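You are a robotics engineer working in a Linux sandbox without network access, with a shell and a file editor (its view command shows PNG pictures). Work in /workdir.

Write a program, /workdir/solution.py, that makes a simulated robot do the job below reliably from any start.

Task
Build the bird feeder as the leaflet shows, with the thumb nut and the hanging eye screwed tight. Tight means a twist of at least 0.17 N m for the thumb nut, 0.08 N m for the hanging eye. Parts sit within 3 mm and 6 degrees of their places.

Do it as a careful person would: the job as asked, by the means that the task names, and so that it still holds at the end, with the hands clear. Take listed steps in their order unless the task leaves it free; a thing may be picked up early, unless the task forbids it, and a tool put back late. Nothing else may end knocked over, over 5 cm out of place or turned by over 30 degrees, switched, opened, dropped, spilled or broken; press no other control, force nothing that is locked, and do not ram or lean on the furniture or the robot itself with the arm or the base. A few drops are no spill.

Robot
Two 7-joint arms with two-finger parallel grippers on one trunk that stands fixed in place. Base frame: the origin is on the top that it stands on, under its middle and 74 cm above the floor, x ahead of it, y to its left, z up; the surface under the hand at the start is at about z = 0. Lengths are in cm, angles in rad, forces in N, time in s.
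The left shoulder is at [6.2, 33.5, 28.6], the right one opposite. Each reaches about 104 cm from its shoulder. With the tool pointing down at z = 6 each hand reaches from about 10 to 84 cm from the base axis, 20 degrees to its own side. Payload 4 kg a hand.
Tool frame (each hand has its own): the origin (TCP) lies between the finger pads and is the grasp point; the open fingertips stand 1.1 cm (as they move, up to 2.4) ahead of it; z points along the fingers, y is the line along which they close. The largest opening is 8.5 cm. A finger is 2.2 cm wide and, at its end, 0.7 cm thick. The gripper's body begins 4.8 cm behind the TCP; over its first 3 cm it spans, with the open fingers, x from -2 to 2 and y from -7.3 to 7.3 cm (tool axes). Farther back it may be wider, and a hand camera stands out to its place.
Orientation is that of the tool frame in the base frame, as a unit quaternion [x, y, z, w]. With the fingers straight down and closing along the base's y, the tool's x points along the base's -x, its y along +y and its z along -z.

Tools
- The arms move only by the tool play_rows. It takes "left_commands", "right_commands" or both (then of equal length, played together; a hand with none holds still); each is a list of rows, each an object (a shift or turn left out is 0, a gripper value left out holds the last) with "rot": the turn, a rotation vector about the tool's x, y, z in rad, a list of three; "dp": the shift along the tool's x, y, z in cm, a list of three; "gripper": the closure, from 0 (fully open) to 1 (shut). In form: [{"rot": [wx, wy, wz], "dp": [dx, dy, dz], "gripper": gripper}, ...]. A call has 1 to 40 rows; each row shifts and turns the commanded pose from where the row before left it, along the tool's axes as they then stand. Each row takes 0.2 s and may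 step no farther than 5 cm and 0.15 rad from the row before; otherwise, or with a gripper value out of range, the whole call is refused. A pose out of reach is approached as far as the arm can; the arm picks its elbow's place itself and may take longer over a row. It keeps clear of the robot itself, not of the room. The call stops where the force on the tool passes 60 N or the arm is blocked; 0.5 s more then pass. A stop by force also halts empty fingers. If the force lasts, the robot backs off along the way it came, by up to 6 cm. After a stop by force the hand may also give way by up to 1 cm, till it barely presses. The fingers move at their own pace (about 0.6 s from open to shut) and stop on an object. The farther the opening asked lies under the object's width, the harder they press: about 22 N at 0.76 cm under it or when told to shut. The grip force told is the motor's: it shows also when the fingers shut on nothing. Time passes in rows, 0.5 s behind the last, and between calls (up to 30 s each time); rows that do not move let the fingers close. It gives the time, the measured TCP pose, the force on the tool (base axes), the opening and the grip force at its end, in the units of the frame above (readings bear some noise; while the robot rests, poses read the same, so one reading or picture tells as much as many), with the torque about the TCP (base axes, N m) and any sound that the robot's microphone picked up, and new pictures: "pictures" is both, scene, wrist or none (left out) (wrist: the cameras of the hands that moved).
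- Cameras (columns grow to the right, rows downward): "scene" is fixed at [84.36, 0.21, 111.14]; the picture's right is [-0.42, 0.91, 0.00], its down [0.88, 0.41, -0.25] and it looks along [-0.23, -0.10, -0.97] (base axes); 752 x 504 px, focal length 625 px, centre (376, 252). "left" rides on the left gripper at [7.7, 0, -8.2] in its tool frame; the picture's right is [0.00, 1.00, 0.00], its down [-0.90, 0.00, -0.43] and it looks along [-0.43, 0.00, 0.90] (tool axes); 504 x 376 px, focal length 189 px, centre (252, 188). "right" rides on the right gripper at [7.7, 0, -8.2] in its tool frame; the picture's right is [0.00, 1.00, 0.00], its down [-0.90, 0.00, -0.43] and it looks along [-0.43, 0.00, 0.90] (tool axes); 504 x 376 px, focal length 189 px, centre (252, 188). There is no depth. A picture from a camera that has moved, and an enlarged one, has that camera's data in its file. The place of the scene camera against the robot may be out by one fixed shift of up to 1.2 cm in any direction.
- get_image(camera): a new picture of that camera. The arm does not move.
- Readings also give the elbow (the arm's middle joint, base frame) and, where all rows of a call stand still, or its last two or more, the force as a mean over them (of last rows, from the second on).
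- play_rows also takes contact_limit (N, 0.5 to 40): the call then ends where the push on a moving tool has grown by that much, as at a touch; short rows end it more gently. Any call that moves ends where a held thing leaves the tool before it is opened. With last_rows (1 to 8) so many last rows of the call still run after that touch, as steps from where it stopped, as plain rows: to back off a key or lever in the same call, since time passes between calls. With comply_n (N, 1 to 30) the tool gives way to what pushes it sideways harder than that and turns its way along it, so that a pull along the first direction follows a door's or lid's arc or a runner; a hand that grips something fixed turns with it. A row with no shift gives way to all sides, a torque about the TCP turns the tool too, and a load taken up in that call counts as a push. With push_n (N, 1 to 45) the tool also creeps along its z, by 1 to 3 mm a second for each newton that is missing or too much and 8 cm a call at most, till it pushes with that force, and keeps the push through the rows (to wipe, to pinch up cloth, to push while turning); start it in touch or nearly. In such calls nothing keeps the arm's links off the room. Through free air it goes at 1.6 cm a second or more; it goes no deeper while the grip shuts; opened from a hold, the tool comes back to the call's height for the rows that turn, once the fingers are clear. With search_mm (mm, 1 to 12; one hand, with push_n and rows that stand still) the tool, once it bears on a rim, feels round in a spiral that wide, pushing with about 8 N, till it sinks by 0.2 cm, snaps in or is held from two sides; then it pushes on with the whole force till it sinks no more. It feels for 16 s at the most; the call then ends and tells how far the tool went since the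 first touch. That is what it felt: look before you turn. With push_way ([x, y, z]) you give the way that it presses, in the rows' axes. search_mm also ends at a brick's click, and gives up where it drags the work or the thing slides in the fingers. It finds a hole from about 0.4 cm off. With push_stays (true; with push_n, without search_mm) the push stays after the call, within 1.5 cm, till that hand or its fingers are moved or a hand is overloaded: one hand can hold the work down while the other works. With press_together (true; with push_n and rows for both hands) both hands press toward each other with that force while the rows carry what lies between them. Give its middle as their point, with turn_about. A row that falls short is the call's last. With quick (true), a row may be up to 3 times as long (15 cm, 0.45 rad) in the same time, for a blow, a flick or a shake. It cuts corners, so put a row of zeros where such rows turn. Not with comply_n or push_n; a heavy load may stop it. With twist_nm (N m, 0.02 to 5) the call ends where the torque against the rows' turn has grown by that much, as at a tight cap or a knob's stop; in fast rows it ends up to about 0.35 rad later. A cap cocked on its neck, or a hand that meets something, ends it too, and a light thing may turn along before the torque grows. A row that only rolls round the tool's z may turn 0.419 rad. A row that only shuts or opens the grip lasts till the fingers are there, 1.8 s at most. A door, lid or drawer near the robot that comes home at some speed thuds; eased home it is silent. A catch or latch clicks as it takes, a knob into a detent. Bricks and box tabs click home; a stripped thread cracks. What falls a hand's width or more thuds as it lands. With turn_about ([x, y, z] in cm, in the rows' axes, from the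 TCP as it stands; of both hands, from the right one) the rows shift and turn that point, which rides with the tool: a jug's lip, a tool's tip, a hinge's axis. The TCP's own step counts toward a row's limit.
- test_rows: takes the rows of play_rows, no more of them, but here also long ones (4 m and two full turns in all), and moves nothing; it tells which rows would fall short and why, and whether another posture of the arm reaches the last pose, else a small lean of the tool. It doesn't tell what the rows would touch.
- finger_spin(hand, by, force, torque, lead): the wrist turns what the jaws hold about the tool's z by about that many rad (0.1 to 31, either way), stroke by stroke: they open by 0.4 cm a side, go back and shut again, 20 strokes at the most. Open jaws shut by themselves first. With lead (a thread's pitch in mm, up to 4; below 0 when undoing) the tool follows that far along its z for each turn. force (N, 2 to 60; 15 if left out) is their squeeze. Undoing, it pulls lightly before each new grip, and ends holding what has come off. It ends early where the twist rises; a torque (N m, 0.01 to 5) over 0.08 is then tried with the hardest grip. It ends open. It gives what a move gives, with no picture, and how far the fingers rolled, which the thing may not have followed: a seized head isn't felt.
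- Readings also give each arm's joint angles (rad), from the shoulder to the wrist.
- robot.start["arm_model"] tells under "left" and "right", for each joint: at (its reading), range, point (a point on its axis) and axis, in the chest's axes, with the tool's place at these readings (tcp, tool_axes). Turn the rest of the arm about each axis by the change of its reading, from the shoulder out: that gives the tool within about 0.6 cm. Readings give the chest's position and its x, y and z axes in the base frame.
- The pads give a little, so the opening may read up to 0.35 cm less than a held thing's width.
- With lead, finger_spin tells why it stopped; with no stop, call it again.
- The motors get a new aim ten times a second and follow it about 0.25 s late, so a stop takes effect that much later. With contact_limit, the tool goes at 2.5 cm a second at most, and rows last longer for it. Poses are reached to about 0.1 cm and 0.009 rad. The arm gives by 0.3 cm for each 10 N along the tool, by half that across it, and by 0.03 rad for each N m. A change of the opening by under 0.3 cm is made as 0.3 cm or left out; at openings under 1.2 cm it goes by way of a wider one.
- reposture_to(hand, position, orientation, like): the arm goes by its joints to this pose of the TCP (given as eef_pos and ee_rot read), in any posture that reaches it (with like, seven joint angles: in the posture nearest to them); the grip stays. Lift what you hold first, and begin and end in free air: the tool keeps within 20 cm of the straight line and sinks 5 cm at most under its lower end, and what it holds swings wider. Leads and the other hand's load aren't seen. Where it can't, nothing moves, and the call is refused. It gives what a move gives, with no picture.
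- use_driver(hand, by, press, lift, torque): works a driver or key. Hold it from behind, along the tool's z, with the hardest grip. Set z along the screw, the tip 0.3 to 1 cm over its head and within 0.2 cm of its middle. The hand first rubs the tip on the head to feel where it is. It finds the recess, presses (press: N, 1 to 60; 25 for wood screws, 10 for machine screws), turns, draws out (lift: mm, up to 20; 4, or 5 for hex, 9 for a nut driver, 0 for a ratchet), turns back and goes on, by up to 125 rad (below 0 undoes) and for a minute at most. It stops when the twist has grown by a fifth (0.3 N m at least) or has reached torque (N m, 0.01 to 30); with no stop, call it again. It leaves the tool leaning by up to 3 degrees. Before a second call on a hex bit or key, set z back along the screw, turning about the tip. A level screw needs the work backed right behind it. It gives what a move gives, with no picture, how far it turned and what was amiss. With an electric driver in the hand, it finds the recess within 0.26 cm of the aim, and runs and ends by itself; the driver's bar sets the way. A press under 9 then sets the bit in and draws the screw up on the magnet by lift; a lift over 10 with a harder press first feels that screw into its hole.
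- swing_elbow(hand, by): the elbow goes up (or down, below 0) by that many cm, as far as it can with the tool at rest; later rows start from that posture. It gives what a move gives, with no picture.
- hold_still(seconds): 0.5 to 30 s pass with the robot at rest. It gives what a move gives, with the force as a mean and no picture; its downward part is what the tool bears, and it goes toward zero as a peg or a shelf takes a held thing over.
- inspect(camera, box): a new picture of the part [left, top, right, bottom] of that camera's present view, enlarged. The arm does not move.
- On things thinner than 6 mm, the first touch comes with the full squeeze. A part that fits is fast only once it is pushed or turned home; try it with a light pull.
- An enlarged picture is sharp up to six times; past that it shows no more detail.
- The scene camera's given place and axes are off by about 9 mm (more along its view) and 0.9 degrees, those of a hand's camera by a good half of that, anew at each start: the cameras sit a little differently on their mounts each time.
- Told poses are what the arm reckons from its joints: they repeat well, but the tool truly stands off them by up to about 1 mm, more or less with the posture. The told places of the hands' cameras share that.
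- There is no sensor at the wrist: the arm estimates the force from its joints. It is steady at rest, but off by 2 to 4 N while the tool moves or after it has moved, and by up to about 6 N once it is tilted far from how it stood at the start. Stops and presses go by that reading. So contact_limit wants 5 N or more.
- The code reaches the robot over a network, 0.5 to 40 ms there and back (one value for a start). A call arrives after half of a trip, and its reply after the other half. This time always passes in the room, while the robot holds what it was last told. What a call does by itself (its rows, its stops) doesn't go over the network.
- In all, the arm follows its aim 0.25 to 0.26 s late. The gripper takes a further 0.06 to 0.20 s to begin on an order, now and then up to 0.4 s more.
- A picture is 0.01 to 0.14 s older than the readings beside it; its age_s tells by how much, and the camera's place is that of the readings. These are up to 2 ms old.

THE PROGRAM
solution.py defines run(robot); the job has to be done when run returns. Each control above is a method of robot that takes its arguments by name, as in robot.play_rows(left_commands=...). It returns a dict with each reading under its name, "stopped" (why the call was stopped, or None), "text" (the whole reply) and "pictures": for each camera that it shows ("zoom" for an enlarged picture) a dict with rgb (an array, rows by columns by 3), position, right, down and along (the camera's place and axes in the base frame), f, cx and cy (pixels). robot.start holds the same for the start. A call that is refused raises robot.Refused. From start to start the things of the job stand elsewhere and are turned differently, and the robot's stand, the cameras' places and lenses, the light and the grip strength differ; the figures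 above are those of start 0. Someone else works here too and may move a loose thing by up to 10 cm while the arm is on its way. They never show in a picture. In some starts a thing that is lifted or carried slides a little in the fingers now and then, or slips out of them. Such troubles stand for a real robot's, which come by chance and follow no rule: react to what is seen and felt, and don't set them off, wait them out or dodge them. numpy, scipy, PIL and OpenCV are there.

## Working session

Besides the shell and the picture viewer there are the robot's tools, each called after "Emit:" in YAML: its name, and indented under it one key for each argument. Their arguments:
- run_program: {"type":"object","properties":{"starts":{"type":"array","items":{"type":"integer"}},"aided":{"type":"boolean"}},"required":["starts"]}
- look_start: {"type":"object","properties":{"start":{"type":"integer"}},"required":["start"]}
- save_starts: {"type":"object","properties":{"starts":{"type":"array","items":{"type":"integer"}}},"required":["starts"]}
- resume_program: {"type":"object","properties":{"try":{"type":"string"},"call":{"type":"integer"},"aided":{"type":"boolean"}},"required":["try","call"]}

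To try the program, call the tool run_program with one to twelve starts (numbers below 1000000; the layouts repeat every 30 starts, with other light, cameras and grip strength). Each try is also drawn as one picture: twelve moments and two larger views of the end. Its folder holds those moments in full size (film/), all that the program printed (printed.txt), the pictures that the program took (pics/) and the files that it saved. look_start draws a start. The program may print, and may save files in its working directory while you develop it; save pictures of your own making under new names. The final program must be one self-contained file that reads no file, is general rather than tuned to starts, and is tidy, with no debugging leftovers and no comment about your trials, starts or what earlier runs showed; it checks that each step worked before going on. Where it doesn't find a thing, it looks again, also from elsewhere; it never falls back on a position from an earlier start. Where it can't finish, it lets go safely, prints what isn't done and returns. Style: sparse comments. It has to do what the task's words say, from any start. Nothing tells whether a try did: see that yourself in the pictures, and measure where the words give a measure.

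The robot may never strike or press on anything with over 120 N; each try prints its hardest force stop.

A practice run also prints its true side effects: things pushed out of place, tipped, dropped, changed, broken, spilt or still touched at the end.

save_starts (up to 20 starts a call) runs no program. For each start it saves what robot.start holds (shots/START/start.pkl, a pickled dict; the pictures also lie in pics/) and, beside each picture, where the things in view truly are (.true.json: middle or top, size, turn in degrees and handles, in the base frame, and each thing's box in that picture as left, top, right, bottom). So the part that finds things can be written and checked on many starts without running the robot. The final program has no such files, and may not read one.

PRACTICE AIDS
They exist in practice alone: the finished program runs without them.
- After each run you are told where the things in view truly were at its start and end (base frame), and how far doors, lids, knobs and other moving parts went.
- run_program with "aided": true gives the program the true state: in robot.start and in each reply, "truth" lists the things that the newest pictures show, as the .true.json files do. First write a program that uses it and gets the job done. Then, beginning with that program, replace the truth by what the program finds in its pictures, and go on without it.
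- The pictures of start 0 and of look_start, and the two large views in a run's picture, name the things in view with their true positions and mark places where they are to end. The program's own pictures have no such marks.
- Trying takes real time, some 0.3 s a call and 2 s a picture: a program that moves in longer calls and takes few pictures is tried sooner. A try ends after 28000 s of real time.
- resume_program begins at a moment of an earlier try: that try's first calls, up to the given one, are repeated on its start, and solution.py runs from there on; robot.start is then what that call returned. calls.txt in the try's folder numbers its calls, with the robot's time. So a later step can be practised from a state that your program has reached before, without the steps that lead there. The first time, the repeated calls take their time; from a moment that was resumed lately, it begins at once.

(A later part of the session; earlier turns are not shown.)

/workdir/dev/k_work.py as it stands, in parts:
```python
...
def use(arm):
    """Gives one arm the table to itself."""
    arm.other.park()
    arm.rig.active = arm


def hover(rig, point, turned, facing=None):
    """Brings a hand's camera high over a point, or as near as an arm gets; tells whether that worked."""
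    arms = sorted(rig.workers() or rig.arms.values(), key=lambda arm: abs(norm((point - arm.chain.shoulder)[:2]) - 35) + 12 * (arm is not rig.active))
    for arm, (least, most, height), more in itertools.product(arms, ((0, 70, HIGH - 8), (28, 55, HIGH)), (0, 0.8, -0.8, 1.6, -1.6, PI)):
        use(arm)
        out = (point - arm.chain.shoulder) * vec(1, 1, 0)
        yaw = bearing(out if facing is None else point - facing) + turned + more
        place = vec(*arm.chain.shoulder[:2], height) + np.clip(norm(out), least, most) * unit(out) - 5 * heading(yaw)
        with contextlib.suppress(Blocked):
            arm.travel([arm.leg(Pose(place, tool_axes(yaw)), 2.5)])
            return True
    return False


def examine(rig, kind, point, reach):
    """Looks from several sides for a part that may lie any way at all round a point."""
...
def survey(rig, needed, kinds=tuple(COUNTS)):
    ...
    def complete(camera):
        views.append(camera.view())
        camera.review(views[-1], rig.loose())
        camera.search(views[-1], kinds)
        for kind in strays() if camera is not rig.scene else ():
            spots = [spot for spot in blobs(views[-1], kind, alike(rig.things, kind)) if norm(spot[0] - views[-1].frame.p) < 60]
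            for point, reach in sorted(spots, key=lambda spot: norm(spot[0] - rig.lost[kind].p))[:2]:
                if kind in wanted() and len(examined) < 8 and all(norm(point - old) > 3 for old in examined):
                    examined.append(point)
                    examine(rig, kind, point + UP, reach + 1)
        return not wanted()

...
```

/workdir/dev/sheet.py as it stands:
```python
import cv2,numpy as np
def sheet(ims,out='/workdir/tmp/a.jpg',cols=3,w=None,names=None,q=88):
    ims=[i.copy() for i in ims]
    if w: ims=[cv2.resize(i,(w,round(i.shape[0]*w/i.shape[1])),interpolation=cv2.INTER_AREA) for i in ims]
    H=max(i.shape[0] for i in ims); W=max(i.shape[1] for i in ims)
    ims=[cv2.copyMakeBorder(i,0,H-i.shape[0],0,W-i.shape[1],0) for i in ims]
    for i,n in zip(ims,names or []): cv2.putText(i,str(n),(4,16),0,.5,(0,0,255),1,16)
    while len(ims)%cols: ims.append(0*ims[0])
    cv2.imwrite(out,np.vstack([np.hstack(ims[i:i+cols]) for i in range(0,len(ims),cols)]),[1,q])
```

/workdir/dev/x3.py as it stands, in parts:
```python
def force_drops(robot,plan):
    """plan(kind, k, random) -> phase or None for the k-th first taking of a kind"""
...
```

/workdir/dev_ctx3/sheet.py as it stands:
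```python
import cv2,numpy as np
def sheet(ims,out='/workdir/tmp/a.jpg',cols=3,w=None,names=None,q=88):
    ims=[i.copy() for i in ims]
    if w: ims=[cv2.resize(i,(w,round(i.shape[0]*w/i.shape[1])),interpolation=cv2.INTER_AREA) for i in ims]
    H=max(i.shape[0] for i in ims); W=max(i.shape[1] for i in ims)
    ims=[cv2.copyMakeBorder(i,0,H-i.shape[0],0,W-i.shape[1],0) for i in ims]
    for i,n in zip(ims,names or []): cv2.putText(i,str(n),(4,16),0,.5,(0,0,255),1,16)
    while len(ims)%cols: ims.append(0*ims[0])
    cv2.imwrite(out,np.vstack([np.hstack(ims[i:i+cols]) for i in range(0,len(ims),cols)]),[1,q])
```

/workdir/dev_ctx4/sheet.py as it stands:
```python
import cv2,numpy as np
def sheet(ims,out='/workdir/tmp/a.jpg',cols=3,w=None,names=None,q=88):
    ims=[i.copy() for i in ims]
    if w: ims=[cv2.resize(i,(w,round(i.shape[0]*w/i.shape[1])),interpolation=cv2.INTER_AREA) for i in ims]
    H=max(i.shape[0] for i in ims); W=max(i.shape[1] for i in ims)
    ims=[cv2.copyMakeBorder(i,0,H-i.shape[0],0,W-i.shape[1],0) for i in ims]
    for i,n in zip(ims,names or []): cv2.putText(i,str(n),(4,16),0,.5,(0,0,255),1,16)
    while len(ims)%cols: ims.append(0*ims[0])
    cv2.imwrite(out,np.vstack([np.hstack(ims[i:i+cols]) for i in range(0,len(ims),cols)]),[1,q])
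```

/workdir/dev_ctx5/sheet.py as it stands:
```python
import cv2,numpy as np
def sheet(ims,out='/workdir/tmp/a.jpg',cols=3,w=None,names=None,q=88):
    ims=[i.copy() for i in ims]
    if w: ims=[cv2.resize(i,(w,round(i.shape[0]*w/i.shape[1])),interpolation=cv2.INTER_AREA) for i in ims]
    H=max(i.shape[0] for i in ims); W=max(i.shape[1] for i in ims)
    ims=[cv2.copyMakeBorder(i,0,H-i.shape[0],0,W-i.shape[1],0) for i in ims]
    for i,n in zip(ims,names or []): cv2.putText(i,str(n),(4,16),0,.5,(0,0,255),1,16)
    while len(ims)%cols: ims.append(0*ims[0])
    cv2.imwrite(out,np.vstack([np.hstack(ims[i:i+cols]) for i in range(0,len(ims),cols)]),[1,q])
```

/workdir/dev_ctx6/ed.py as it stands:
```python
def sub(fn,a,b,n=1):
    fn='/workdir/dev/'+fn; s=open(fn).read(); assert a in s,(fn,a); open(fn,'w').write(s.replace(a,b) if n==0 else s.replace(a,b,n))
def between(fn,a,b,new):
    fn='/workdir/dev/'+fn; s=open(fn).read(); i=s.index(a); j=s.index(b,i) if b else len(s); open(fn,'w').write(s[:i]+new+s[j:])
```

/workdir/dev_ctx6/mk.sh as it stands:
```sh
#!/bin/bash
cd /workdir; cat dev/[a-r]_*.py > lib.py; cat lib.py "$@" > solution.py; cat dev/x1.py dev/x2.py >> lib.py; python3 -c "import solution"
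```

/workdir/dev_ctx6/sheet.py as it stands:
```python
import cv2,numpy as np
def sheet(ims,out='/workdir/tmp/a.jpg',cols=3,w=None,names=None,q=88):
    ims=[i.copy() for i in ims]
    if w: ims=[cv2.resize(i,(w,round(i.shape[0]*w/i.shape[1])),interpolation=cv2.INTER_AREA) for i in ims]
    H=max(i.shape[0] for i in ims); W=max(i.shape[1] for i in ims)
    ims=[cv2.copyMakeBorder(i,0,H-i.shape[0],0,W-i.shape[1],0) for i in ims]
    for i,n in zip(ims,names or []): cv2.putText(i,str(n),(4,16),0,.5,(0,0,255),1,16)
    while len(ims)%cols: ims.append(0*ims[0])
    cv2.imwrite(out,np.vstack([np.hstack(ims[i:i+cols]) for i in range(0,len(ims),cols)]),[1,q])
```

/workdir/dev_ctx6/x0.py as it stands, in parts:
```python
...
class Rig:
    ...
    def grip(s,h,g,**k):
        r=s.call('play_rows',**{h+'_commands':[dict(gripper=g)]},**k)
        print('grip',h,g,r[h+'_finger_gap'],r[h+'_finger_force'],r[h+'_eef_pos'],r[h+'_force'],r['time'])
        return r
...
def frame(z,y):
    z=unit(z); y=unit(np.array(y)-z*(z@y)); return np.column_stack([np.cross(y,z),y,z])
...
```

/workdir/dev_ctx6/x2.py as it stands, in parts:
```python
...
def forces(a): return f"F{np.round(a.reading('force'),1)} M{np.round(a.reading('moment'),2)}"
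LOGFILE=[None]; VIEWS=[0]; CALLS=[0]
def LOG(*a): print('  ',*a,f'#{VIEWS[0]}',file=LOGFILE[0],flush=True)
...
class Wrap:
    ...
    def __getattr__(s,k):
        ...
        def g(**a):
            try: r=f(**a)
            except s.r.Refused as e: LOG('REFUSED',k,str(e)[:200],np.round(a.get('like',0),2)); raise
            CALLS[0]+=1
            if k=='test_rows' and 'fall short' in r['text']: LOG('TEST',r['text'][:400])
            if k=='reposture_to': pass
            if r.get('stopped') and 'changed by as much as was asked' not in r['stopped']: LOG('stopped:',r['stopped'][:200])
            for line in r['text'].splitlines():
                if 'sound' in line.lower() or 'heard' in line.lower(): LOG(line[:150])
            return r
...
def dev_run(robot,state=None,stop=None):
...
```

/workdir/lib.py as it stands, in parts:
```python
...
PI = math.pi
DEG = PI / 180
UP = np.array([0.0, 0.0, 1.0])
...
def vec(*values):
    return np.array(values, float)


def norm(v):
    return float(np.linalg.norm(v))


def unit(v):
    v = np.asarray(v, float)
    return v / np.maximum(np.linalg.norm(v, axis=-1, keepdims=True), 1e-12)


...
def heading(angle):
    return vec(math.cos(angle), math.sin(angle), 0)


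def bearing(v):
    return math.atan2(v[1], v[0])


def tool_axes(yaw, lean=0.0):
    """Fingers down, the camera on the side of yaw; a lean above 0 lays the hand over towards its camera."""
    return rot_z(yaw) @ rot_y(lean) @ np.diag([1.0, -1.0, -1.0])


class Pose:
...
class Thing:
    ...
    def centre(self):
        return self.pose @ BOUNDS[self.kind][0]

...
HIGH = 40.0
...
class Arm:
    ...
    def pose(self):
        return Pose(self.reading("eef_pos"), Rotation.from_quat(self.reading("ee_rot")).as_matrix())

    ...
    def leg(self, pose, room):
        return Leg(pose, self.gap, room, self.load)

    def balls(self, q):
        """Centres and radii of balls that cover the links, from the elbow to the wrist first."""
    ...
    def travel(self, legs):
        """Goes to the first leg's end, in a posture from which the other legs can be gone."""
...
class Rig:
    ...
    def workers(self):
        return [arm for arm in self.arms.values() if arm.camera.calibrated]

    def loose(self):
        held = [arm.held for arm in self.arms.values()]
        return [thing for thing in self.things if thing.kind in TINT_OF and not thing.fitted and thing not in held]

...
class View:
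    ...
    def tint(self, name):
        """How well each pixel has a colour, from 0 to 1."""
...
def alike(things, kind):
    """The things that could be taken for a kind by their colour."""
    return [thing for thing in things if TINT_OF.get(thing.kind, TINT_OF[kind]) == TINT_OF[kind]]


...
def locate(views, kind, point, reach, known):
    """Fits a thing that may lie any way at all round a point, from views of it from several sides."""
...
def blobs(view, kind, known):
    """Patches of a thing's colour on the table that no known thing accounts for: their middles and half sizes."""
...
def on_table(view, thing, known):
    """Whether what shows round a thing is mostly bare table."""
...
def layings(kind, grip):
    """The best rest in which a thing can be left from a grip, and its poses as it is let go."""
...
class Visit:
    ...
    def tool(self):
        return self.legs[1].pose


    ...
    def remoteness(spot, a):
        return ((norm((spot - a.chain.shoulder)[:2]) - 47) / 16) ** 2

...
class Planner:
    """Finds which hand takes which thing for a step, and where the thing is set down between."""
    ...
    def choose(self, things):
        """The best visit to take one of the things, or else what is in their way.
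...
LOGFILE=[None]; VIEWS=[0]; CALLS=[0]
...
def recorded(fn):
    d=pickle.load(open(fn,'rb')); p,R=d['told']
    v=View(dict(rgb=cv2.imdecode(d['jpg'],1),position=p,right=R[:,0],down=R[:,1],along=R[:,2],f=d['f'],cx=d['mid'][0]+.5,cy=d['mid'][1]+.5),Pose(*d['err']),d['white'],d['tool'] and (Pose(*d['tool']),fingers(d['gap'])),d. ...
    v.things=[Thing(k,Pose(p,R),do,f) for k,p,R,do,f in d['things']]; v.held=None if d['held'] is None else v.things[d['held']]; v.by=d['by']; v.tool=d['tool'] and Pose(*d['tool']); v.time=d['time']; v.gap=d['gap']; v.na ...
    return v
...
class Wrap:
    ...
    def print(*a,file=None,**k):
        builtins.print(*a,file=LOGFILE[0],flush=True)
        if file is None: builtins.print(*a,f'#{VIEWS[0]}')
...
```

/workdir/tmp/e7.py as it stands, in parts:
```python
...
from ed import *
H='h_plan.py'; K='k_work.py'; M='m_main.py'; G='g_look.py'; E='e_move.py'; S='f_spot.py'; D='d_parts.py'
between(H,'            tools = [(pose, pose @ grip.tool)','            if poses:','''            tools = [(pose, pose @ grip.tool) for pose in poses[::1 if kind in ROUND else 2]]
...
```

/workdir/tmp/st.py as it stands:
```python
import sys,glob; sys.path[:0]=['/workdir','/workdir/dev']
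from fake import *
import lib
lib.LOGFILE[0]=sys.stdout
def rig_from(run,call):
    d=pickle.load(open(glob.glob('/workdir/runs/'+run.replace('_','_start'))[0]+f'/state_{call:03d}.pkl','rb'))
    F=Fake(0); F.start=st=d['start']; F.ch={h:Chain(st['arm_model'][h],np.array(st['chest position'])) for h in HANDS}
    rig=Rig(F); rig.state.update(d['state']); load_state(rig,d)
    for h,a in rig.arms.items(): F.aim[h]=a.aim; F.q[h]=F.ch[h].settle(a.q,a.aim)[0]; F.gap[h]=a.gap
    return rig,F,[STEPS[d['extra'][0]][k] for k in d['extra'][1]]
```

```bash
cd /workdir; cat > tmp/f1.py <<'EOF'
import sys; sys.path.insert(0,'/workdir/tmp')
from st import *
V=[recorded(f'/workdir/runs/033_start9/v_{k:03d}.pkl') for k in (97,98)]
rig,F,seats=rig_from('033_9',315); t=[t for t in rig.loose() if t.kind=='perch'][0]
lib.LOGFILE[0]=open('/dev/null','w')
f=locate(V,'perch',vec(32.1,5,2.5),2,[x for x in V[0].things if x is not t and norm(x.centre-t.centre)>1]); print(f.support,f.pose.tilt/DEG,Thing('perch',f.pose).centre)
t.pose=f.pose; t0=time.process_time()
for drop in (0,1):
  if drop: rig.things=[x for x in rig.things if not(x.fitted and norm(x.centre-vec(32.3,1.1,3))<3)]
  try:
    v=Planner(rig,seats).choose([t]); print(v.arm.name,'w',v.grip.width,'z',v.tool.R[:,2].round(2),'y',v.tool.R[:,1].round(2),'aside',v.aside,'caution',rig.caution,'rank',layings('perch',v.grip)[0],'cpu',round(time.process_time()-t0))
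  except Failed as e: print(e,time.process_time()-t0)
EOF
OMP_NUM_THREADS=1 python3 tmp/f1.py
```

```text
0.8795504570007324 129.7665331108707 [32.21451812  3.75328299  1.53975951]
right w 1.38 z [-0.    0.5  -0.87] y [-1. -0.  0.] aside True caution 0.4 rank 2 cpu 5
right w 5.0 z [-0.    0.34 -0.94] y [-1. -0.  0.] aside False caution 1.0 rank 1 cpu 5
```

```bash
cd /workdir; for d in runs/033_* runs/032_*; do echo $d $(stat -c %y $d/v_001.pkl | cut -c12-19) $(stat -c %y $d/log.txt | cut -c12-19); done; nproc; du -sh runs; df -h /workdir | tail -1; grep -n "call" runs/033_start7/log.txt | tail -12
```

```text
runs/033_start1 00:33:29 00:56:09
runs/033_start11 00:33:30 00:55:17
runs/033_start29 00:33:31 01:04:45
runs/033_start7 00:33:31 03:28:50
runs/033_start9 00:33:43 01:01:55
runs/032_start0 22:59:33 23:18:25
runs/032_start10 22:59:33 23:32:33
runs/032_start2 22:59:34 23:20:20
runs/032_start5 22:59:35 23:17:41
2
4.4G	runs
/dev/vda        252G  5.9G   76G   8% /
383:   -- call 745 t 1578.8 #261
393:   -- call 759 t 1594.0 #268
408:   -- call 782 t 1625.4 #274
517:   -- call 932 t 2028.5 #316
613:   -- call 1547 t 5403.8 #356
734:   -- call 1715 t 5913.4 #401
832:   -- call 1860 t 6378.0 #441
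944:   -- call 2019 t 6856.7 #484
1050:   -- call 2171 t 7292.7 #525
1151:   -- call 2301 t 7524.3 #567
1255:   -- call 2448 t 7950.5 #609
1357:   -- call 2604 t 8418.1 #651
```

```bash
cd /workdir; sed -n '517,613p' runs/033_start7/log.txt | cut -c1-130 | awk '{print $1,$2,$3,$4,$5,$6,$7,$NF}' | head -100 | tr '\n' ';' | cut -c1-3500; echo; sed -n '932,1547p' runs/033_start7/calls.txt | awk '{print $4}' | uniq -c | sort -rn | head -5
```

```text
-- call 932 t 2028.5 #316  #316;spots tube [(0.39, -4.0, -73.0)] #317  #317;spots tube [] #317    #317;spots tube [] #318    #318;spots tube [] #318    #318;spots tube [(0.34, -7.0, 46.0), (0.39, -25.0, #319;spots tube [] #319    #319;locate tube 0.56 0.25 874 [41.4 33.3 #322;locate tube 0.54 0.26 953 [41.4 32.9 #322;locate tube 0.54 0.25 927 [41.2 33.5 #322;locate tube 0.52 0.24 1028 [41.9 33.9 #322;locate tube 0.51 0.23 931 [41.4 33.6 #322;locate tube 0.5 0.37 996 [42.7 31.5 #322;locate tube 0.5 0.24 1016 [41.8 33.5 #322;locate tube 0.48 0.23 1098 [42.7 31.2 #322;locate tube 0.55 0.2 541 [55.6 60.4 #325;locate tube 0.45 0.19 832 [50.4 65. #325;locate tube 0.45 0.22 978 [45. 62.6 #325;locate tube 0.44 0.22 568 [49.5 65.6 #325;locate tube 0.43 0.2 847 [51.5 62.5 #325;locate tube 0.43 0.22 972 [45.7 61.4 #325;locate tube 0.41 0.21 717 [50.6 63.1 #325;locate tube 0.4 0.24 734 [44.7 62.7 #325;spots tube [(0.36, -8.0, -38.0)] #326  #326;spots tube [] #326    #326;locate tube 0.52 0.24 972 [39.5 35.1 #329;locate tube 0.51 0.23 895 [39.4 35.1 #329;locate tube 0.51 0.2 890 [39.8 35. #329;locate tube 0.51 0.24 1063 [40.7 33.5 #329;locate tube 0.5 0.24 966 [39.9 34.9 #329;locate tube 0.5 0.24 1008 [39.7 35. #329;locate tube 0.48 0.27 953 [40.3 34. #329;locate tube 0.47 0.22 946 [39.5 35.4 #329;spots tube [] #331    #331;spots tube [] #331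    #331;locate tube 0.58 0.26 1016 [55.2 19.7 #334;locate tube 0.56 0.23 1067 [59.5 16.3 #334;locate tube 0.56 0.23 1038 [59.3 16.3 #334;locate tube 0.55 0.25 1017 [55.1 19.9 #334;locate tube 0.53 0.27 967 [59.9 16.8 #334;locate tube 0.53 0.22 1031 [59.7 16.7 #334;locate tube 0.52 0.24 997 [54.6 19.7 #334;locate tube 0.52 0.21 1099 [57.3 18.9 #334;locate tube 0.61 0.24 1062 [66.5 7.2 #337;locate tube 0.59 0.19 1112 [65.8 8.4 #337;locate tube 0.58 0.21 1162 [64.8 6.5 #337;locate tube 0.58 0.2 1190 [64.5 6.4 #337;locate tube 0.57 0.22 1087 [66.4 8.2 #337;locate tube 0.56 0.33 1162 [64.6 7.4 #337;locate tube 0.56 0.21 1114 [65.2 7.4 #337;locate tube 0.55 0.21 1147 [65.2 6.5 #337;spots tube [(0.33, -10.0, -36.0)] #338  #338;spots tube [] #338    #338;spots tube [(0.35, 82.0, -10.0), (0.4, 79.0, #340;spots tube [] #340    #340;locate tube 0.63 0.23 1095 [53.3 20.8 #343;locate tube 0.6 0.33 1128 [52.9 21.4 #343;locate tube 0.51 0.27 967 [53.1 21.1 #343;locate tube 0.51 0.22 1030 [52.5 21.5 #343;locate tube 0.5 0.24 1026 [52.1 22.8 #343;locate tube 0.48 0.21 986 [53.8 21.9 #343;locate tube 0.48 0.22 1108 [52.9 21.9 #343;locate tube 0.47 0.23 1104 [53.4 22.3 #343;spots tube [(0.37, 11.0, -40.0)] #345  #345;spots tube [] #345    #345;locate tube 0.59 0.21 438 [ 8.5 #348;locate tube 0.57 0.0 0 [ 6.9 #348;locate tube 0.55 0.35 77 [ 6. #348;locate tube 0.55 0.28 69 [ 6.4 #348;locate tube 0.55 0.25 33 [ 7. #348;locate tube 0.54 0.14 629 [ 11.1 #348;locate tube 0.5 0.14 444 [ 8.3 #348;locate tube 0.5 0.43 41 [ 6. #348;spots tube [] #350    #350;spots tube [] #350    #350;locate tube 0.48 0.21 1043 [64.6 22.7 #353;locate tube 0.41 0.2 1131 [65. 23.6 #353;locate tube 0.4 0.2 1068 [64.5 24. #353;locate tube 0.4 0.22 1070 [65.2 23.3 #353;locate tube 0.4 0.2 1076 [64.3 24. #353;locate tube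 0.4 0.21 1065 [64.6 22.5 #353;locate tube 0.39 0.21 1113 [64.8 23.5 #353;locate tube 0.39 0.21 1091 [65. 23.1 #353;hop 0.03 0.03 5371.8 #353   #353;hop 0.04 0.09 5375.4 #353   #353;spots tube [(0.36, -9.0, -38.0)] #354  #354;spots tube [] #354    #354;hop 0.01 0.04 5389.0 #355   #355;hop 0.01 0.03 5390.7 #355   #355;hop 0.03 0.11 5392.7 #355   

      6 reposture_to
      2 reposture_to
      2 play_rows
      2 play_rows
      2 play_rows
```

```bash
cd /workdir; sed -n '932,1547p' runs/033_start7/calls.txt | awk '{print $4}' | sort | uniq -c;  sed -n '1100,1125p' runs/033_start7/calls.txt | tr '\n' ';'; python3 - <<'EOF'
import sys; sys.path[:0]=['/workdir','/workdir/dev']
from lib import *
from sheet import *
ims=[]
for k in (319,326,331,338):
    v=recorded(f'/workdir/runs/033_start7/v_{k:03d}.pkl'); ims+= [v.rgb[:,:,::-1].copy(), cv2.cvtColor((255*v.tint('blue')).astype(np.uint8),cv2.COLOR_GRAY2BGR)]
    print(k,v.name,v.white,[(p.round(),round(r,1)) for p,r in blobs(v,'tube',alike(v.things,'tube'))])
sheet(ims,cols=4,w=380)
EOF
```

```text
     11 get_image
     30 inspect
    288 play_rows
      8 reposture_to
    279 test_rows
1100 2748.2 s test_rows;1101 2749.0 s play_rows;1102 2760.8 s test_rows;1103 2761.5 s play_rows;1104 2773.3 s test_rows;1105 2774.1 s play_rows;1106 2785.6 s test_rows;1107 2786.3 s play_rows;1108 2799.5 s play_rows;1109 2799.5 s test_rows;1110 2800.3 s play_rows;1111 2812.2 s test_rows;1112 2812.9 s play_rows;1113 2825.3 s test_rows;1114 2826.0 s play_rows;1115 2838.1 s test_rows;1116 2838.8 s play_rows;1117 2850.7 s test_rows;1118 2851.4 s play_rows;1119 2863.5 s test_rows;1120 2864.2 s play_rows;1121 2875.3 s test_rows;1122 2876.0 s play_rows;1123 2888.1 s test_rows;1124 2888.8 s play_rows;1125 2901.5 s test_rows;319 left [160.69023 152.33177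 138.47177] [(array([45., 35.,  2.]), 2.0), (array([-23., -26.,   2.]), 7.9), (array([-9., 50.,  2.]), 5.3), (array([-24.,  27.,   2.]), 4.0)]
326 left [160.69023 152.33177 138.47177] [(array([65., 51.,  2.]), 1.7), (array([43., 37.,  2.]), 1.7), (array([-17., -28.,   2.]), 3.2), (array([-14., -44.,   2.]), 9.1)]
331 left [160.69023 152.33177 138.47177] []
338 left [160.69023 152.33177 138.47177] [(array([61., 14.,  2.]), 2.5), (array([-17., -32.,   2.]), 9.9)]
```

View /workdir/tmp/a.jpg

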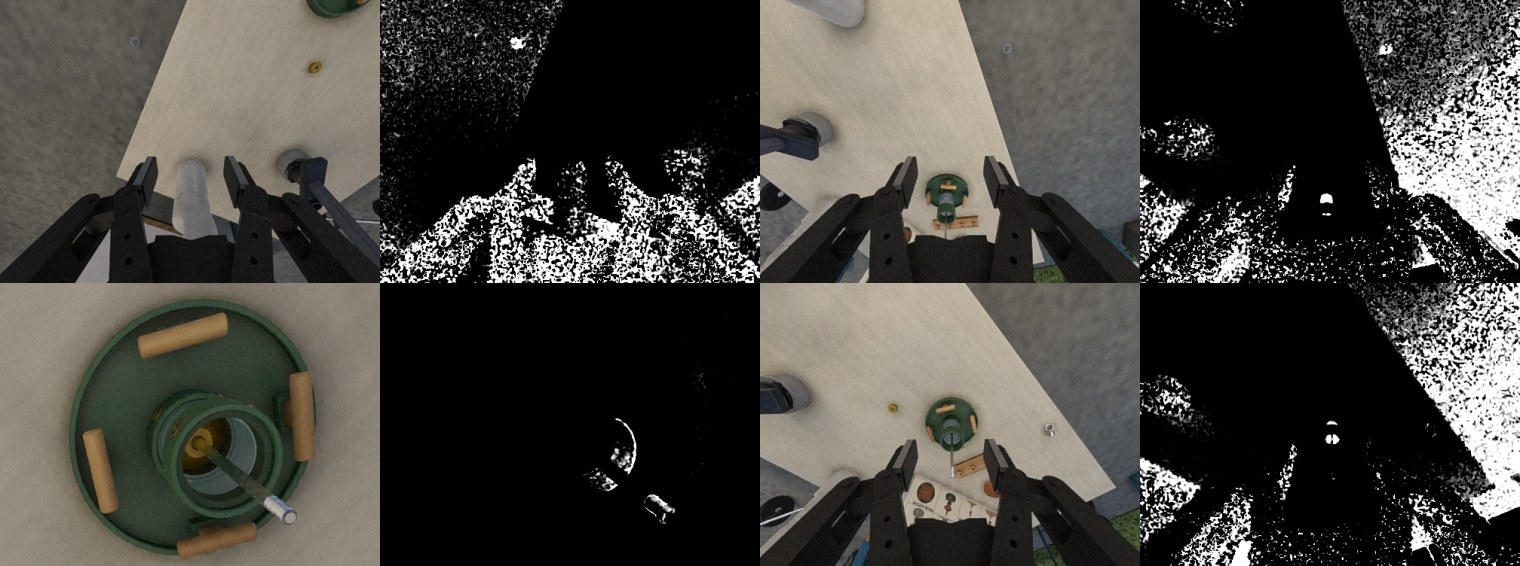

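```bash
cd /workdir; python3 - <<'EOF'
import sys; sys.path[:0]=['/workdir','/workdir/dev']
from lib import *
for k in range(340,356):
    v=recorded(f'/workdir/runs/033_start7/v_{k:03d}.pkl'); print(k,v.name,v.by[0],round(v.time),v.tool and (v.tool.p.round(),round(v.tool.yaw,1)),[c.round() for c,r in v.balls[-16:][:1]+v.balls[-2:]])
print([(t.kind,t.centre.round()) for t in v.things if not t.fitted])
EOF
```

```text
340 left close_up 2154 (array([ 34., -10.,  31.]), 3.1) [array([ 10., -36.,  70.]), array([ 23., -65.,  49.]), array([ 23., -65.,  42.])]
341 left examine 2162 (array([58., 27., 32.]), 0.4) [array([ 10., -36.,  70.]), array([ 23., -65.,  49.]), array([ 23., -65.,  42.])]
342 left examine 2166 (array([41., 28., 32.]), 2.5) [array([ 10., -36.,  70.]), array([ 23., -65.,  49.]), array([ 23., -65.,  42.])]
343 left examine 2173 (array([49., 13., 32.]), -1.7) [array([ 10., -36.,  70.]), array([ 23., -65.,  49.]), array([ 23., -65.,  42.])]
344 right complete 2186 (array([ 45., -21.,  32.]), -1.6) [array([ 8., 37., 70.]), array([22., 65., 49.]), array([22., 65., 42.])]
345 right close_up 2186 (array([ 45., -21.,  32.]), -1.6) [array([ 8., 37., 70.]), array([22., 65., 49.]), array([22., 65., 42.])]
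346 right examine 2191 (array([ 12., -50.,  32.]), -1.3) [array([ 8., 37., 70.]), array([22., 65., 49.]), array([22., 65., 42.])]
347 right examine 2264 (array([ 24., -34.,  32.]), 2.3) [array([ 8., 37., 70.]), array([22., 65., 49.]), array([22., 65., 42.])]
348 right examine 2361 (array([ -7., -41.,  32.]), 1.2) [array([ 8., 37., 70.]), array([22., 65., 49.]), array([22., 65., 42.])]
349 left complete 3970 (array([54.,  6., 40.]), -2.1) [array([ 1., -3., 58.]), array([  9., -30.,  48.]), array([  9., -30.,  41.])]
350 left close_up 3970 (array([54.,  6., 40.]), -2.1) [array([ 1., -3., 58.]), array([  9., -30.,  48.]), array([  9., -30.,  41.])]
351 left examine 5022 (array([56., 29., 40.]), 0.4) [array([ 3., -4., 59.]), array([ 19., -29.,  47.]), array([ 19., -29.,  40.])]
352 left examine 5183 (array([66., 15., 32.]), -1.7) [array([ 3., -5., 60.]), array([ 20., -29.,  47.]), array([ 20., -29.,  40.])]
353 left examine 5338 (array([69., 35., 32.]), 1.4) [array([ 4., -5., 60.]), array([ 22., -29.,  47.]), array([ 22., -29.,  40.])]
354 left complete 5385 (array([ 33., -10.,  32.]), 2.1) [array([  8., -37.,  70.]), array([ 22., -65.,  49.]), array([ 22., -65.,  42.])]
355 left close_up 5385 (array([ 33., -10.,  32.]), 2.1) [array([  8., -37.,  70.]), array([ 22., -65.,  49.]), array([ 22., -65.,  42.])]
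[('trunk', array([0., 0., 6.])), ('base', array([ 45., -10.,   1.])), ('leaflet', array([ 44., -51.,  13.])), ('holder', array([ 55., -25.,   1.])), ('roof', array([ 63., -38.,   3.])), ('nut', array([28., -5.,  1.])), ('eye', array([ 76., -13.,   1.]))]
```

```bash
cd /workdir; cat > tmp/e8.py <<'EOF'
import sys; sys.path.insert(0,'/workdir/dev')
from ed import *
between('k_work.py','    arms = sorted(rig.workers() or','    return False\n\n\ndef examine','''    def remoteness(arm):
        return abs(norm((point - arm.chain.shoulder)[:2]) - 38) + 12 * (arm is not rig.active)

    for arm in sorted(rig.workers() or rig.arms.values(), key=remoteness):
        use(arm)
        out = (point - arm.chain.shoulder) * vec(1, 1, 0)
        for (most, height), more in itertools.product(((70, HIGH - 8), (55, HIGH)), (0, 0.8, -0.8, 1.6, -1.6, PI)):
            yaw = bearing(out if facing is None else point - facing) + turned + more
            place = vec(*arm.chain.shoulder[:2], height) + np.clip(norm(out), 28, most) * unit(out) - 5 * heading(yaw)
            with contextlib.suppress(Blocked):
                arm.travel([arm.leg(Pose(place, tool_axes(yaw)), 2.5)])
                return True
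''')
sub('k_work.py','''            spots = [spot for spot in blobs(views[-1], kind, alike(rig.things, kind)) if norm(spot[0] - views[-1].frame.p) < 60]
''','''            spots = [(point, reach) for point, reach in blobs(views[-1], kind, alike(rig.things, kind))
                     if norm(point - views[-1].frame.p) < 60 and on_table(views[-1], Thing(kind, Pose(point - UP)), rig.things)]
''')
sub('k_work.py','len(examined) < 8','len(examined) < 5')
sub('x2.py','''            CALLS[0]+=1
''','''            CALLS[0]+=1
            if time.time()-T0>3300: builtins.print('TOO LONG'); raise SystemExit
''')
sub('x2.py','LOGFILE=[None];','import builtins; T0=time.time()\nLOGFILE=[None];')
EOF
python3 tmp/e8.py
cat > dev/t_drop.py <<'EOF'
def run(robot):
    force_drops(robot,lambda k,n,R:R.choice(['top','mouth'] if k in('tube','roof') else ['mid','top','top','mouth']) if R.random()<(.3 if k=='perch' else .5) else None)
    dev_run(robot)
EOF
bash dev/mk.sh dev/x1.py dev/x2.py dev/x3.py dev/t_drop.py; rm -rf runs/00* runs/01* runs/02[0-5]*
```

```text
(no output)
```

Emit:
run_program:
  starts: [6,13,22,25,16,21]
  aided: true

```text
start 6: the program ran to its end; ended at 721 s after 494 calls; force stops 0; side effects: none; picture: runs/034_start6/film.png
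truly, at the start (base frame, cm): feeder base middle [50.9, -9.8, 11.3], turned -118.0 degrees; perch middle [62.6, -2.3, 2.3], turned -74.0 degrees; perch middle [77.1, -21.4, 2.3], turned 108.0 degrees; perch middle [66.4, -15.3, 2.3], turned -76.0 degrees; perch middle [61.0, -24.4, 3.5], turned -147.0 degrees; seed cone middle [71.4, -5.5, 1.4], turned -115.0 degrees; port ring middle [56.8, 7.6, 1.6], turned 78.0 degrees; seed tube middle [30.1, 22.3, 2.8], turned -86.0 degrees; port ring middle [38.8, 10.8, 1.6], turned 99.0 degrees; seed tube middle [20.0, 3.2, 2.8], turned 168.0 degrees; feeder roof middle [72.5, -32.6, 2.3], turned -3.0 degrees; thumb nut middle [46.0, 19.3, 0.8], turned -20.0 degrees; hanging eye middle [84.6, -18.7, 0.8], turned -97.0 degrees; leaflet middle [37.6, -49.8, 13.3], turned 150.0 degrees; perch holder middle [60.6, -24.5, 1.1], turned 142.0 degrees
truly, at the end (base frame, cm): feeder base middle [51.0, -9.8, 11.3], turned -118.0 degrees; perch middle [56.9, -8.0, 3.1], turned -73.0 degrees; perch middle [52.8, -15.8, 3.1], turned -164.0 degrees; perch middle [44.9, -11.5, 3.1], turned -73.0 degrees; perch middle [49.2, -3.8, 3.1], turned 16.0 degrees; seed cone middle [50.9, -9.9, 2.9], turned -140.0 degrees; port ring middle [45.7, -8.2, 3.7], turned 166.0 degrees; seed tube middle [50.8, -9.8, 4.2], turned -116.0 degrees; port ring middle [38.8, 10.8, 1.6], turned 99.0 degrees; seed tube middle [20.0, 3.2, 2.8], turned 168.0 degrees; feeder roof middle [72.5, -32.6, 2.3], turned -3.0 degrees; thumb nut middle [46.0, 19.3, 0.8], turned -20.0 degrees; hanging eye middle [84.6, -18.7, 0.8], turned -97.0 degrees; leaflet middle [37.6, -49.8, 13.3], turned 150.0 degrees
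FORCED mouth perch [ 53. -16.   2.] #107
Setback: the perch slipped out of the fingers. #107
FORCED mouth cone [ 51. -10.  23.] #147
Setback: the cone slipped out of the fingers. #147
FORCED mid ring [55.  1. 22.] #172
Setback: the ring slipped out of the fingers. #172
FORCED top tube [ 51. -10.  29.] #197
Setback: the tube slipped out of the fingers. #197
Setback: the tube does not sit in its place. #213
Setback: the tube is not where it was. #217
Setback: no way to take the tube is free. #221
Setback: no way to take the tube is free. #222
Stopped: no way to take the tube is free. Not done: tube, ring, tube, roof, nut, eye #222

start 13: the program ran to its end; ended at 1224 s after 841 calls; force stops 0; side effects: none; picture: runs/034_start13/film.png
truly, at the start (base frame, cm): feeder base middle [46.9, -4.9, 11.3], turned -92.0 degrees; perch middle [50.6, -31.7, 2.3], turned 19.0 degrees; perch middle [75.9, -9.5, 2.3], turned -66.0 degrees; perch middle [68.7, -14.1, 3.5], turned -152.0 degrees; perch middle [37.3, -23.8, 2.3], turned -75.0 degrees; seed cone middle [23.1, 6.3, 1.4], turned 96.0 degrees; port ring middle [38.4, 15.3, 1.6], turned -49.0 degrees; seed tube middle [11.0, -5.0, 2.8], turned -22.0 degrees; port ring middle [31.4, 23.8, 1.6], turned 118.0 degrees; seed tube middle [30.8, -17.8, 2.8], turned 93.0 degrees; feeder roof middle [79.5, -32.6, 2.3], turned -59.0 degrees; thumb nut middle [31.2, 6.9, 0.8], turned -36.0 degrees; hanging eye middle [43.1, -31.9, 0.8], turned -47.0 degrees; leaflet middle [38.4, -50.6, 13.3], turned 145.0 degrees; perch holder middle [62.6, -18.8, 1.1], turned 115.0 degrees
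truly, at the end (base frame, cm): feeder base middle [46.9, -4.9, 11.3], turned -92.0 degrees; perch middle [42.7, -0.4, 3.1], turned -136.0 degrees; perch middle [51.2, -9.4, 3.1], turned 43.0 degrees; perch middle [51.4, -0.7, 3.1], turned -47.0 degrees; seed tube middle [46.8, -4.9, 13.3], turned -142.0 degrees; feeder roof middle [46.9, -4.8, 17.6], turned -24.0 degrees; thumb nut middle [46.9, -4.9, 21.3], turned -29.0 degrees; hanging eye middle [43.1, -31.9, 0.8], turned -47.0 degrees; leaflet middle [38.4, -50.6, 13.3], turned 145.0 degrees
FORCED top perch [42. -9.  8.] #105
Setback: the perch slipped out of the fingers. #105
FORCED top ring [47. -5. 29.] #170
Setback: the ring slipped out of the fingers. #170
FORCED mouth roof [47. -5. 23.] #254
Setback: the roof slipped out of the fingers. #254
FORCED mouth nut [47. -5. 23.] #282
Setback: the nut slipped out of the fingers. #282
Setback: not found: nut. #307
Setback: not found: nut. #331
Setback: the nut is not where it was. #348
Stopped: the nut is not where it was. Not done: nut, eye #348

start 22: the program ran to its end; ended at 925 s after 702 calls; force stops 0; side effects: none; picture: runs/034_start22/film.png
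truly, at the start (base frame, cm): feeder base middle [55.1, -8.7, 11.3], turned -83.0 degrees; perch middle [66.9, -34.4, 2.3], turned -92.0 degrees; perch middle [38.2, -1.1, 3.5], turned 21.0 degrees; perch middle [41.4, -28.1, 2.3], turned 32.0 degrees; perch middle [20.7, -32.2, 2.3], turned -41.0 degrees; seed cone middle [64.7, -26.3, 1.4], turned 159.0 degrees; port ring middle [54.2, -29.4, 1.6], turned -143.0 degrees; seed tube middle [75.2, -34.5, 2.8], turned 95.0 degrees; port ring middle [73.6, -18.5, 1.6], turned 35.0 degrees; seed tube middle [73.8, -8.4, 2.8], turned -132.0 degrees; feeder roof middle [20.1, -8.5, 2.3], turned -83.0 degrees; thumb nut middle [64.8, 7.2, 0.8], turned -79.0 degrees; hanging eye middle [55.5, -21.7, 0.8], turned -77.0 degrees; perch holder middle [39.1, -8.3, 1.1], turned -8.0 degrees; leaflet middle [24.0, 16.7, 13.3], turned -1.0 degrees
truly, at the end (base frame, cm): feeder base middle [55.1, -8.7, 11.3], turned -83.0 degrees; perch middle [60.0, -12.6, 3.1], turned 52.0 degrees; perch middle [51.2, -13.6, 3.1], turned 142.0 degrees; perch middle [50.2, -4.8, 3.1], turned 52.0 degrees; perch middle [59.0, -3.8, 3.1], turned -38.0 degrees; seed cone middle [55.1, -8.6, 2.9], turned -178.0 degrees; port ring middle [54.2, -29.4, 1.6], turned -143.0 degrees; seed tube middle [75.2, -34.5, 2.8], turned 95.0 degrees; port ring middle [76.5, -14.3, 1.6], turned 37.0 degrees; seed tube middle [73.8, -8.4, 2.8], turned -132.0 degrees; feeder roof middle [20.1, -8.5, 2.3], turned -83.0 degrees; thumb nut middle [64.8, 7.2, 0.8], turned -79.0 degrees; hanging eye middle [55.5, -21.7, 0.8], turned -77.0 degrees
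FORCED top perch [ 51. -14.   8.] #112
Setback: the perch slipped out of the fingers. #112
Setback: the perch does not sit in its place. #128
Setback: the perch is not where it was. #132
FORCED top perch [ 51. -14.   8.] #153
Setback: the perch slipped out of the fingers. #153
Setback: the ring is not where it was. #203
Setback: the ring is not where it was. #211
Setback: the ring is not where it was. #224
Setback: the ring is not where it was. #237
Setback: the ring is not where it was. #250
Setback: the ring is not where it was. #264
Setback: the ring is not where it was. #277
Setback: the ring is not where it was. #291
Setback: the ring is not where it was. #304
Setback: the ring is not where it was. #317
Stopped: the ring is not where it was. Not done: ring, tube, ring, tube, roof, nut, eye #317

start 25: the program ran to its end; ended at 513 s after 348 calls; force stops 0; side effects: none; picture: runs/034_start25/film.png
truly, at the start (base frame, cm): feeder base middle [38.9, 28.4, 11.3], turned -72.0 degrees; perch middle [35.7, -1.4, 2.3], turned 162.0 degrees; perch middle [59.2, 32.9, 2.3], turned 83.0 degrees; perch middle [48.7, 12.9, 2.3], turned 97.0 degrees; perch middle [54.5, 23.6, 3.5], turned 49.0 degrees; seed cone middle [16.0, 30.4, 1.4], turned -176.0 degrees; port ring middle [34.7, 11.5, 1.6], turned 47.0 degrees; seed tube middle [24.8, -0.9, 2.8], turned -69.0 degrees; port ring middle [15.2, 12.5, 1.6], turned -99.0 degrees; seed tube middle [11.8, 22.5, 2.8], turned 12.0 degrees; feeder roof middle [80.6, 19.9, 2.3], turned 153.0 degrees; thumb nut middle [1.7, 19.1, 0.8], turned 17.0 degrees; hanging eye middle [66.3, 6.1, 0.8], turned 124.0 degrees; leaflet middle [49.8, -22.7, 13.3], turned 165.0 degrees; perch holder middle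 [55.5, 19.0, 1.1], turned 180.0 degrees
truly, at the end (base frame, cm): feeder base middle [38.9, 28.4, 11.3], turned -72.0 degrees; perch middle [36.1, 22.9, 3.1], turned -27.0 degrees; perch middle [44.5, 25.6, 3.1], turned 63.0 degrees; perch middle [33.4, 31.3, 3.1], turned 63.0 degrees; perch middle [41.7, 34.0, 3.1], turned 153.0 degrees; seed cone middle [16.0, 30.4, 1.4], turned -176.0 degrees; port ring middle [34.7, 11.5, 1.6], turned 47.0 degrees; seed tube middle [24.8, -0.9, 2.8], turned -69.0 degrees; port ring middle [15.2, 12.5, 1.6], turned -99.0 degrees; seed tube middle [11.8, 22.5, 2.8], turned 12.0 degrees; feeder roof middle [80.6, 19.9, 2.3], turned 153.0 degrees; thumb nut middle [1.7, 19.1, 0.8], turned 17.0 degrees; hanging eye middle [66.3, 6.1, 0.8], turned 124.0 degrees
FORCED mid perch [44. 26.  8.] #66
Setback: the perch slipped out of the fingers. #66
Setback: something has been moved. #111
Setback: something has been moved. #116
Setback: something has been moved. #121
Setback: something has been moved. #126
Setback: something has been moved. #131
Setback: something has been moved. #136
Setback: something has been moved. #141
Setback: something has been moved. #146
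Setback: something has been moved. #151
Setback: something has been moved. #156
Stopped: something has been moved. Not done: cone, ring, tube, ring, tube, roof, nut, eye #156

start 16: the program ran to its end; ended at 1326 s after 997 calls; force stops 0; side effects: none; picture: runs/034_start16/film.png
truly, at the start (base frame, cm): feeder base middle [36.1, 8.2, 11.3], turned 24.0 degrees; perch middle [63.7, 25.2, 2.3], turned -46.0 degrees; perch middle [25.8, 35.4, 2.3], turned -129.0 degrees; perch middle [65.0, 13.9, 2.3], turned -94.0 degrees; perch middle [55.6, 33.0, 2.3], turned 113.0 degrees; seed cone middle [23.9, 25.1, 1.4], turned -80.0 degrees; port ring middle [19.2, 9.0, 1.6], turned -22.0 degrees; seed tube middle [13.9, -2.1, 2.8], turned 82.0 degrees; port ring middle [14.6, 23.0, 1.6], turned 120.0 degrees; seed tube middle [3.0, 12.1, 2.8], turned -117.0 degrees; feeder roof middle [75.8, 11.4, 2.3], turned 171.0 degrees; thumb nut middle [14.4, 34.6, 0.8], turned -97.0 degrees; hanging eye middle [47.6, 31.3, 0.8], turned -113.0 degrees; leaflet middle [51.6, -21.6, 13.3], turned -172.0 degrees; perch holder middle [55.0, 16.0, 1.1], turned 180.0 degrees
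truly, at the end (base frame, cm): feeder base middle [35.7, 8.4, 11.3], turned 12.0 degrees; perch middle [32.3, 3.3, 3.1], turned -33.0 degrees; perch middle [30.5, 11.8, 3.1], turned 57.0 degrees; perch middle [39.1, 13.7, 3.1], turned 147.0 degrees; perch middle [40.9, 5.1, 3.1], turned 57.0 degrees; seed cone middle [35.7, 8.5, 2.9], turned -127.0 degrees; port ring middle [35.7, 8.4, 2.4], turned -168.0 degrees; seed tube middle [35.7, 8.4, 6.0], turned -45.0 degrees; port ring middle [35.7, 8.4, 9.7], turned 102.0 degrees; seed tube middle [35.6, 8.4, 13.3], turned 164.0 degrees; feeder roof middle [35.6, 8.4, 17.7], turned -148.0 degrees; thumb nut middle [35.7, 8.4, 20.7], turned -173.0 degrees; hanging eye middle [35.7, 8.4, 23.8], turned 73.0 degrees
FORCED mouth perch [34.  3.  3.] #55
Setback: the perch slipped out of the fingers. #55
Setback: the perch does not sit in its place. #75
Setback: the perch is not where it was. #79
Setback: the fingers did not shut on the perch as planned. #139
Setback: the ring does not go in. #225
The feeder is built. #362

start 21: the program ran to its end; ended at 1594 s after 1646 calls; force stops 0; side effects: none; picture: runs/034_start21/film.png
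truly, at the start (base frame, cm): feeder base middle [38.7, -10.6, 11.3], turned -82.0 degrees; perch middle [17.9, -30.3, 2.3], turned -6.0 degrees; perch middle [37.3, -26.2, 2.3], turned 113.0 degrees; perch middle [30.8, -34.6, 2.3], turned -85.0 degrees; perch middle [22.8, -36.3, 2.3], turned -121.0 degrees; seed cone middle [83.2, -5.8, 1.4], turned 51.0 degrees; port ring middle [56.9, -29.6, 1.6], turned -68.0 degrees; seed tube middle [62.6, -3.9, 2.8], turned 16.0 degrees; port ring middle [62.0, -19.7, 1.6], turned -88.0 degrees; seed tube middle [72.7, -30.4, 2.8], turned -78.0 degrees; feeder roof middle [9.6, -12.4, 2.3], turned -18.0 degrees; thumb nut middle [68.4, -21.8, 0.8], turned -17.0 degrees; hanging eye middle [39.2, -34.9, 0.8], turned -57.0 degrees; perch holder middle [25.0, -16.0, 1.1], turned 0.0 degrees; leaflet middle [20.2, 17.2, 13.3], turned 1.0 degrees
truly, at the end (base frame, cm): feeder base middle [38.7, -10.6, 11.3], turned -82.0 degrees; perch middle [35.0, -15.5, 3.1], turned -37.0 degrees; perch middle [33.8, -6.8, 3.1], turned 53.0 degrees; perch middle [43.6, -14.3, 3.1], turned -127.0 degrees; seed cone middle [38.7, -10.6, 2.9], turned 102.0 degrees; port ring middle [38.7, -10.5, 9.7], turned 6.0 degrees; port ring middle [38.7, -10.6, 2.4], turned -82.0 degrees; seed tube middle [38.7, -10.6, 6.0], turned -11.0 degrees; feeder roof middle [38.7, -10.5, 17.7], turned 1.0 degrees; thumb nut middle [38.7, -10.6, 20.7], turned -45.0 degrees; hanging eye middle [53.4, -31.3, 0.8], turned -11.0 degrees
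Setback: no free way to the place. #47
FORCED top cone [ 39. -11.  29.] #106
Setback: the cone slipped out of the fingers. #106
FORCED mid ring [ 50. -14.  19.] #130
Setback: the ring slipped out of the fingers. #130
FORCED mouth tube [ 39. -11.  23.] #187
Setback: the tube slipped out of the fingers. #187
FORCED top roof [ 39. -11.  29.] #211
Setback: the roof slipped out of the fingers. #211
Stopped: the work makes no headway. Not done: eye #705
```

```bash
cd /workdir; echo 22; sed -n '/#19[5-9]$/,/#237/p' runs/034_start22/log.txt | grep -v hop | cut -c1-140 | head -48; echo 25; sed -n '/#10[5-9]$/,/#121/p' runs/034_start25/log.txt | grep -v hop | cut -c1-140 | head -30; echo 21; grep -n "TAKE eye\|LAY" runs/034_start21/log.txt | tail -50 | head -14 | cut -c1-120
```

```text
22
   TAKE ring right [ 73. -19.   2.] False 1.0 525.4 #195
   loose ring 0.79 [ 0.1  -0.07 -0.13] #198
   port 35.1 1.0 #198
   -- call 431 t 545.6 #198
   TAKE ring right [ 74. -19.   2.] False 1.0 545.6 #199
   loose ring 0.79 [-0.02  0.22 -0.14] #202
   port -0.8 1.4 #202
   loose ring 0.22 [0.11 0.02 0.14] #203
Setback: the ring is not where it was.
   -- call 446 t 574.1 #203
   spots ring [] #204
   spots ring [] #204
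   spots ring [(0.77, 76.0, -14.0)] #206
   confirm scene ring 0.84 0.89 [ 76.4 -14.3   0. ] 0 True #207
   TAKE ring right [ 76. -14.   2.] False 1.0 580.2 #207
   loose ring 0.62 [ 0.15 -0.04 -0.1 ] #210
   port 5.1 0.01 #210
   loose ring 0.08 [-0.01  0.01 -0.04] #211
Setback: the ring is not where it was.
   -- call 466 t 607.1 #211
   spots ring [] #212
   spots ring [] #212
   spots ring [(0.77, 76.0, -14.0)] #213
   confirm scene ring 0.83 0.88 [ 76.4 -14.3   0. ] 0 False #214
   spots ring [] #214
   spots ring [(0.6, 76.0, -14.0)] #216
   confirm right ring 0.66 0.89 [ 76.3 -14.4   0. ] 0 False #217
   spots ring [] #217
   locate ring 1.62 0.81 1405 [ 76.4 -14.4   1.5] 1 #220
   TAKE ring right [ 76. -14.   2.] False 1.0 628.5 #220
   loose ring 0.61 [ 0.14 -0.06 -0.09] #223
   port 4.4 0.01 #223
   loose ring 0.08 [-0.01  0.02 -0.05] #224
Setback: the ring is not where it was.
   -- call 495 t 643.5 #224
   spots ring [] #225
   spots ring [] #225
   spots ring [(0.77, 76.0, -14.0)] #226
   confirm scene ring 0.83 0.88 [ 76.4 -14.3   0. ] 0 False #227
   spots ring [] #227
   spots ring [(0.56, 76.0, -14.0)] #229
   confirm right ring 0.65 0.9 [ 76.3 -14.3   0. ] 0 False #230
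   spots ring [] #230
   locate ring 1.62 0.76 1414 [ 76.4 -14.4   1.4] 1 #233
   locate ring 1.59 0.76 1416 [ 76.4 -14.4   1.4] 1 #233
   locate ring 1.54 0.77 1416 [ 76.4 -14.4   1.4] 1 #233
   locate ring 1.52 0.56 1406 [ 76.7 -14.4   1.6] 19 #233
   locate ring 1.51 0.78 1419 [ 76.4 -14.4   1.4] 1 #233
25
   hold 0.91 [-0.04 -0.01 -0.01] [ 0.  -0.2 -0. ] 5.01 #105
   base 0.85 [-0.011 -0.003 -0.012] #106
   lower [ 0.02 -0.   -0.04] [-0.2 -0.4  3.2] #106
   hold 0.94 [0.02 0.   0.  ] [ 0.  0. -0.] 5.01 #107
   after 0.94 [-0.09  0.06  0.03] 0.3 t 293.1 #108
   -- call 246 t 293.1 #108
   TAKE cone right [16. 30.  1.] False 1.0 293.1 #109
   gone right nut 0.25 [-0.05 -0.04  0.01] #111
Setback: something has been moved.
   -- call 256 t 308.4 #111
   spots nut [] #112
   spots nut [] #112
   spots nut [(0.82, 2.0, 19.0)] #113
   confirm scene nut 0.9 1.0 [ 1.7 19.2  0. ] 0 True #114
   TAKE cone right [16. 30.  1.] False 1.0 318.1 #114
   gone right nut 0.23 [-0.02 -0.03  0.  ] #116
Setback: something has been moved.
   -- call 266 t 329.6 #116
   spots nut [] #117
   spots nut [] #117
   spots nut [(0.83, 2.0, 19.0)] #118
   confirm scene nut 0.9 1.0 [ 1.7 19.2  0. ] 0 True #119
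   TAKE cone right [16. 30.  1.] False 1.0 339.8 #119
   gone right nut 0.29 [-0.04 -0.02  0.  ] #121
21
309:   TAKE eye right [ 40. -34.   1.] True 0.4 881.6 #247
316:   TAKE eye right [ 54. -30.   1.] True 0.4 903.1 #259
323:   TAKE eye right [ 54. -30.   1.] True 0.4 922.6 #272
330:   TAKE eye right [ 54. -30.   1.] True 0.4 939.8 #283
337:   TAKE eye right [ 54. -30.   1.] True 0.4 956.8 #295
344:   TAKE eye right [ 54. -30.   1.] True 0.4 974.5 #306
351:   TAKE eye right [ 54. -30.   1.] True 0.4 992.1 #318
358:   TAKE eye right [ 54. -30.   1.] True 0.4 1009.2 #330
365:   TAKE eye right [ 54. -30.   1.] True 0.4 1027.0 #341
372:   TAKE eye right [ 54. -30.   1.] True 0.4 1044.3 #352
379:   TAKE eye right [ 54. -30.   1.] True 0.4 1061.4 #364
386:   TAKE eye right [ 54. -30.   1.] True 0.4 1080.2 #376
393:   TAKE eye right [ 54. -30.   1.] True 0.4 1097.3 #387
400:   TAKE eye right [ 54. -30.   1.] True 0.4 1114.7 #398
```

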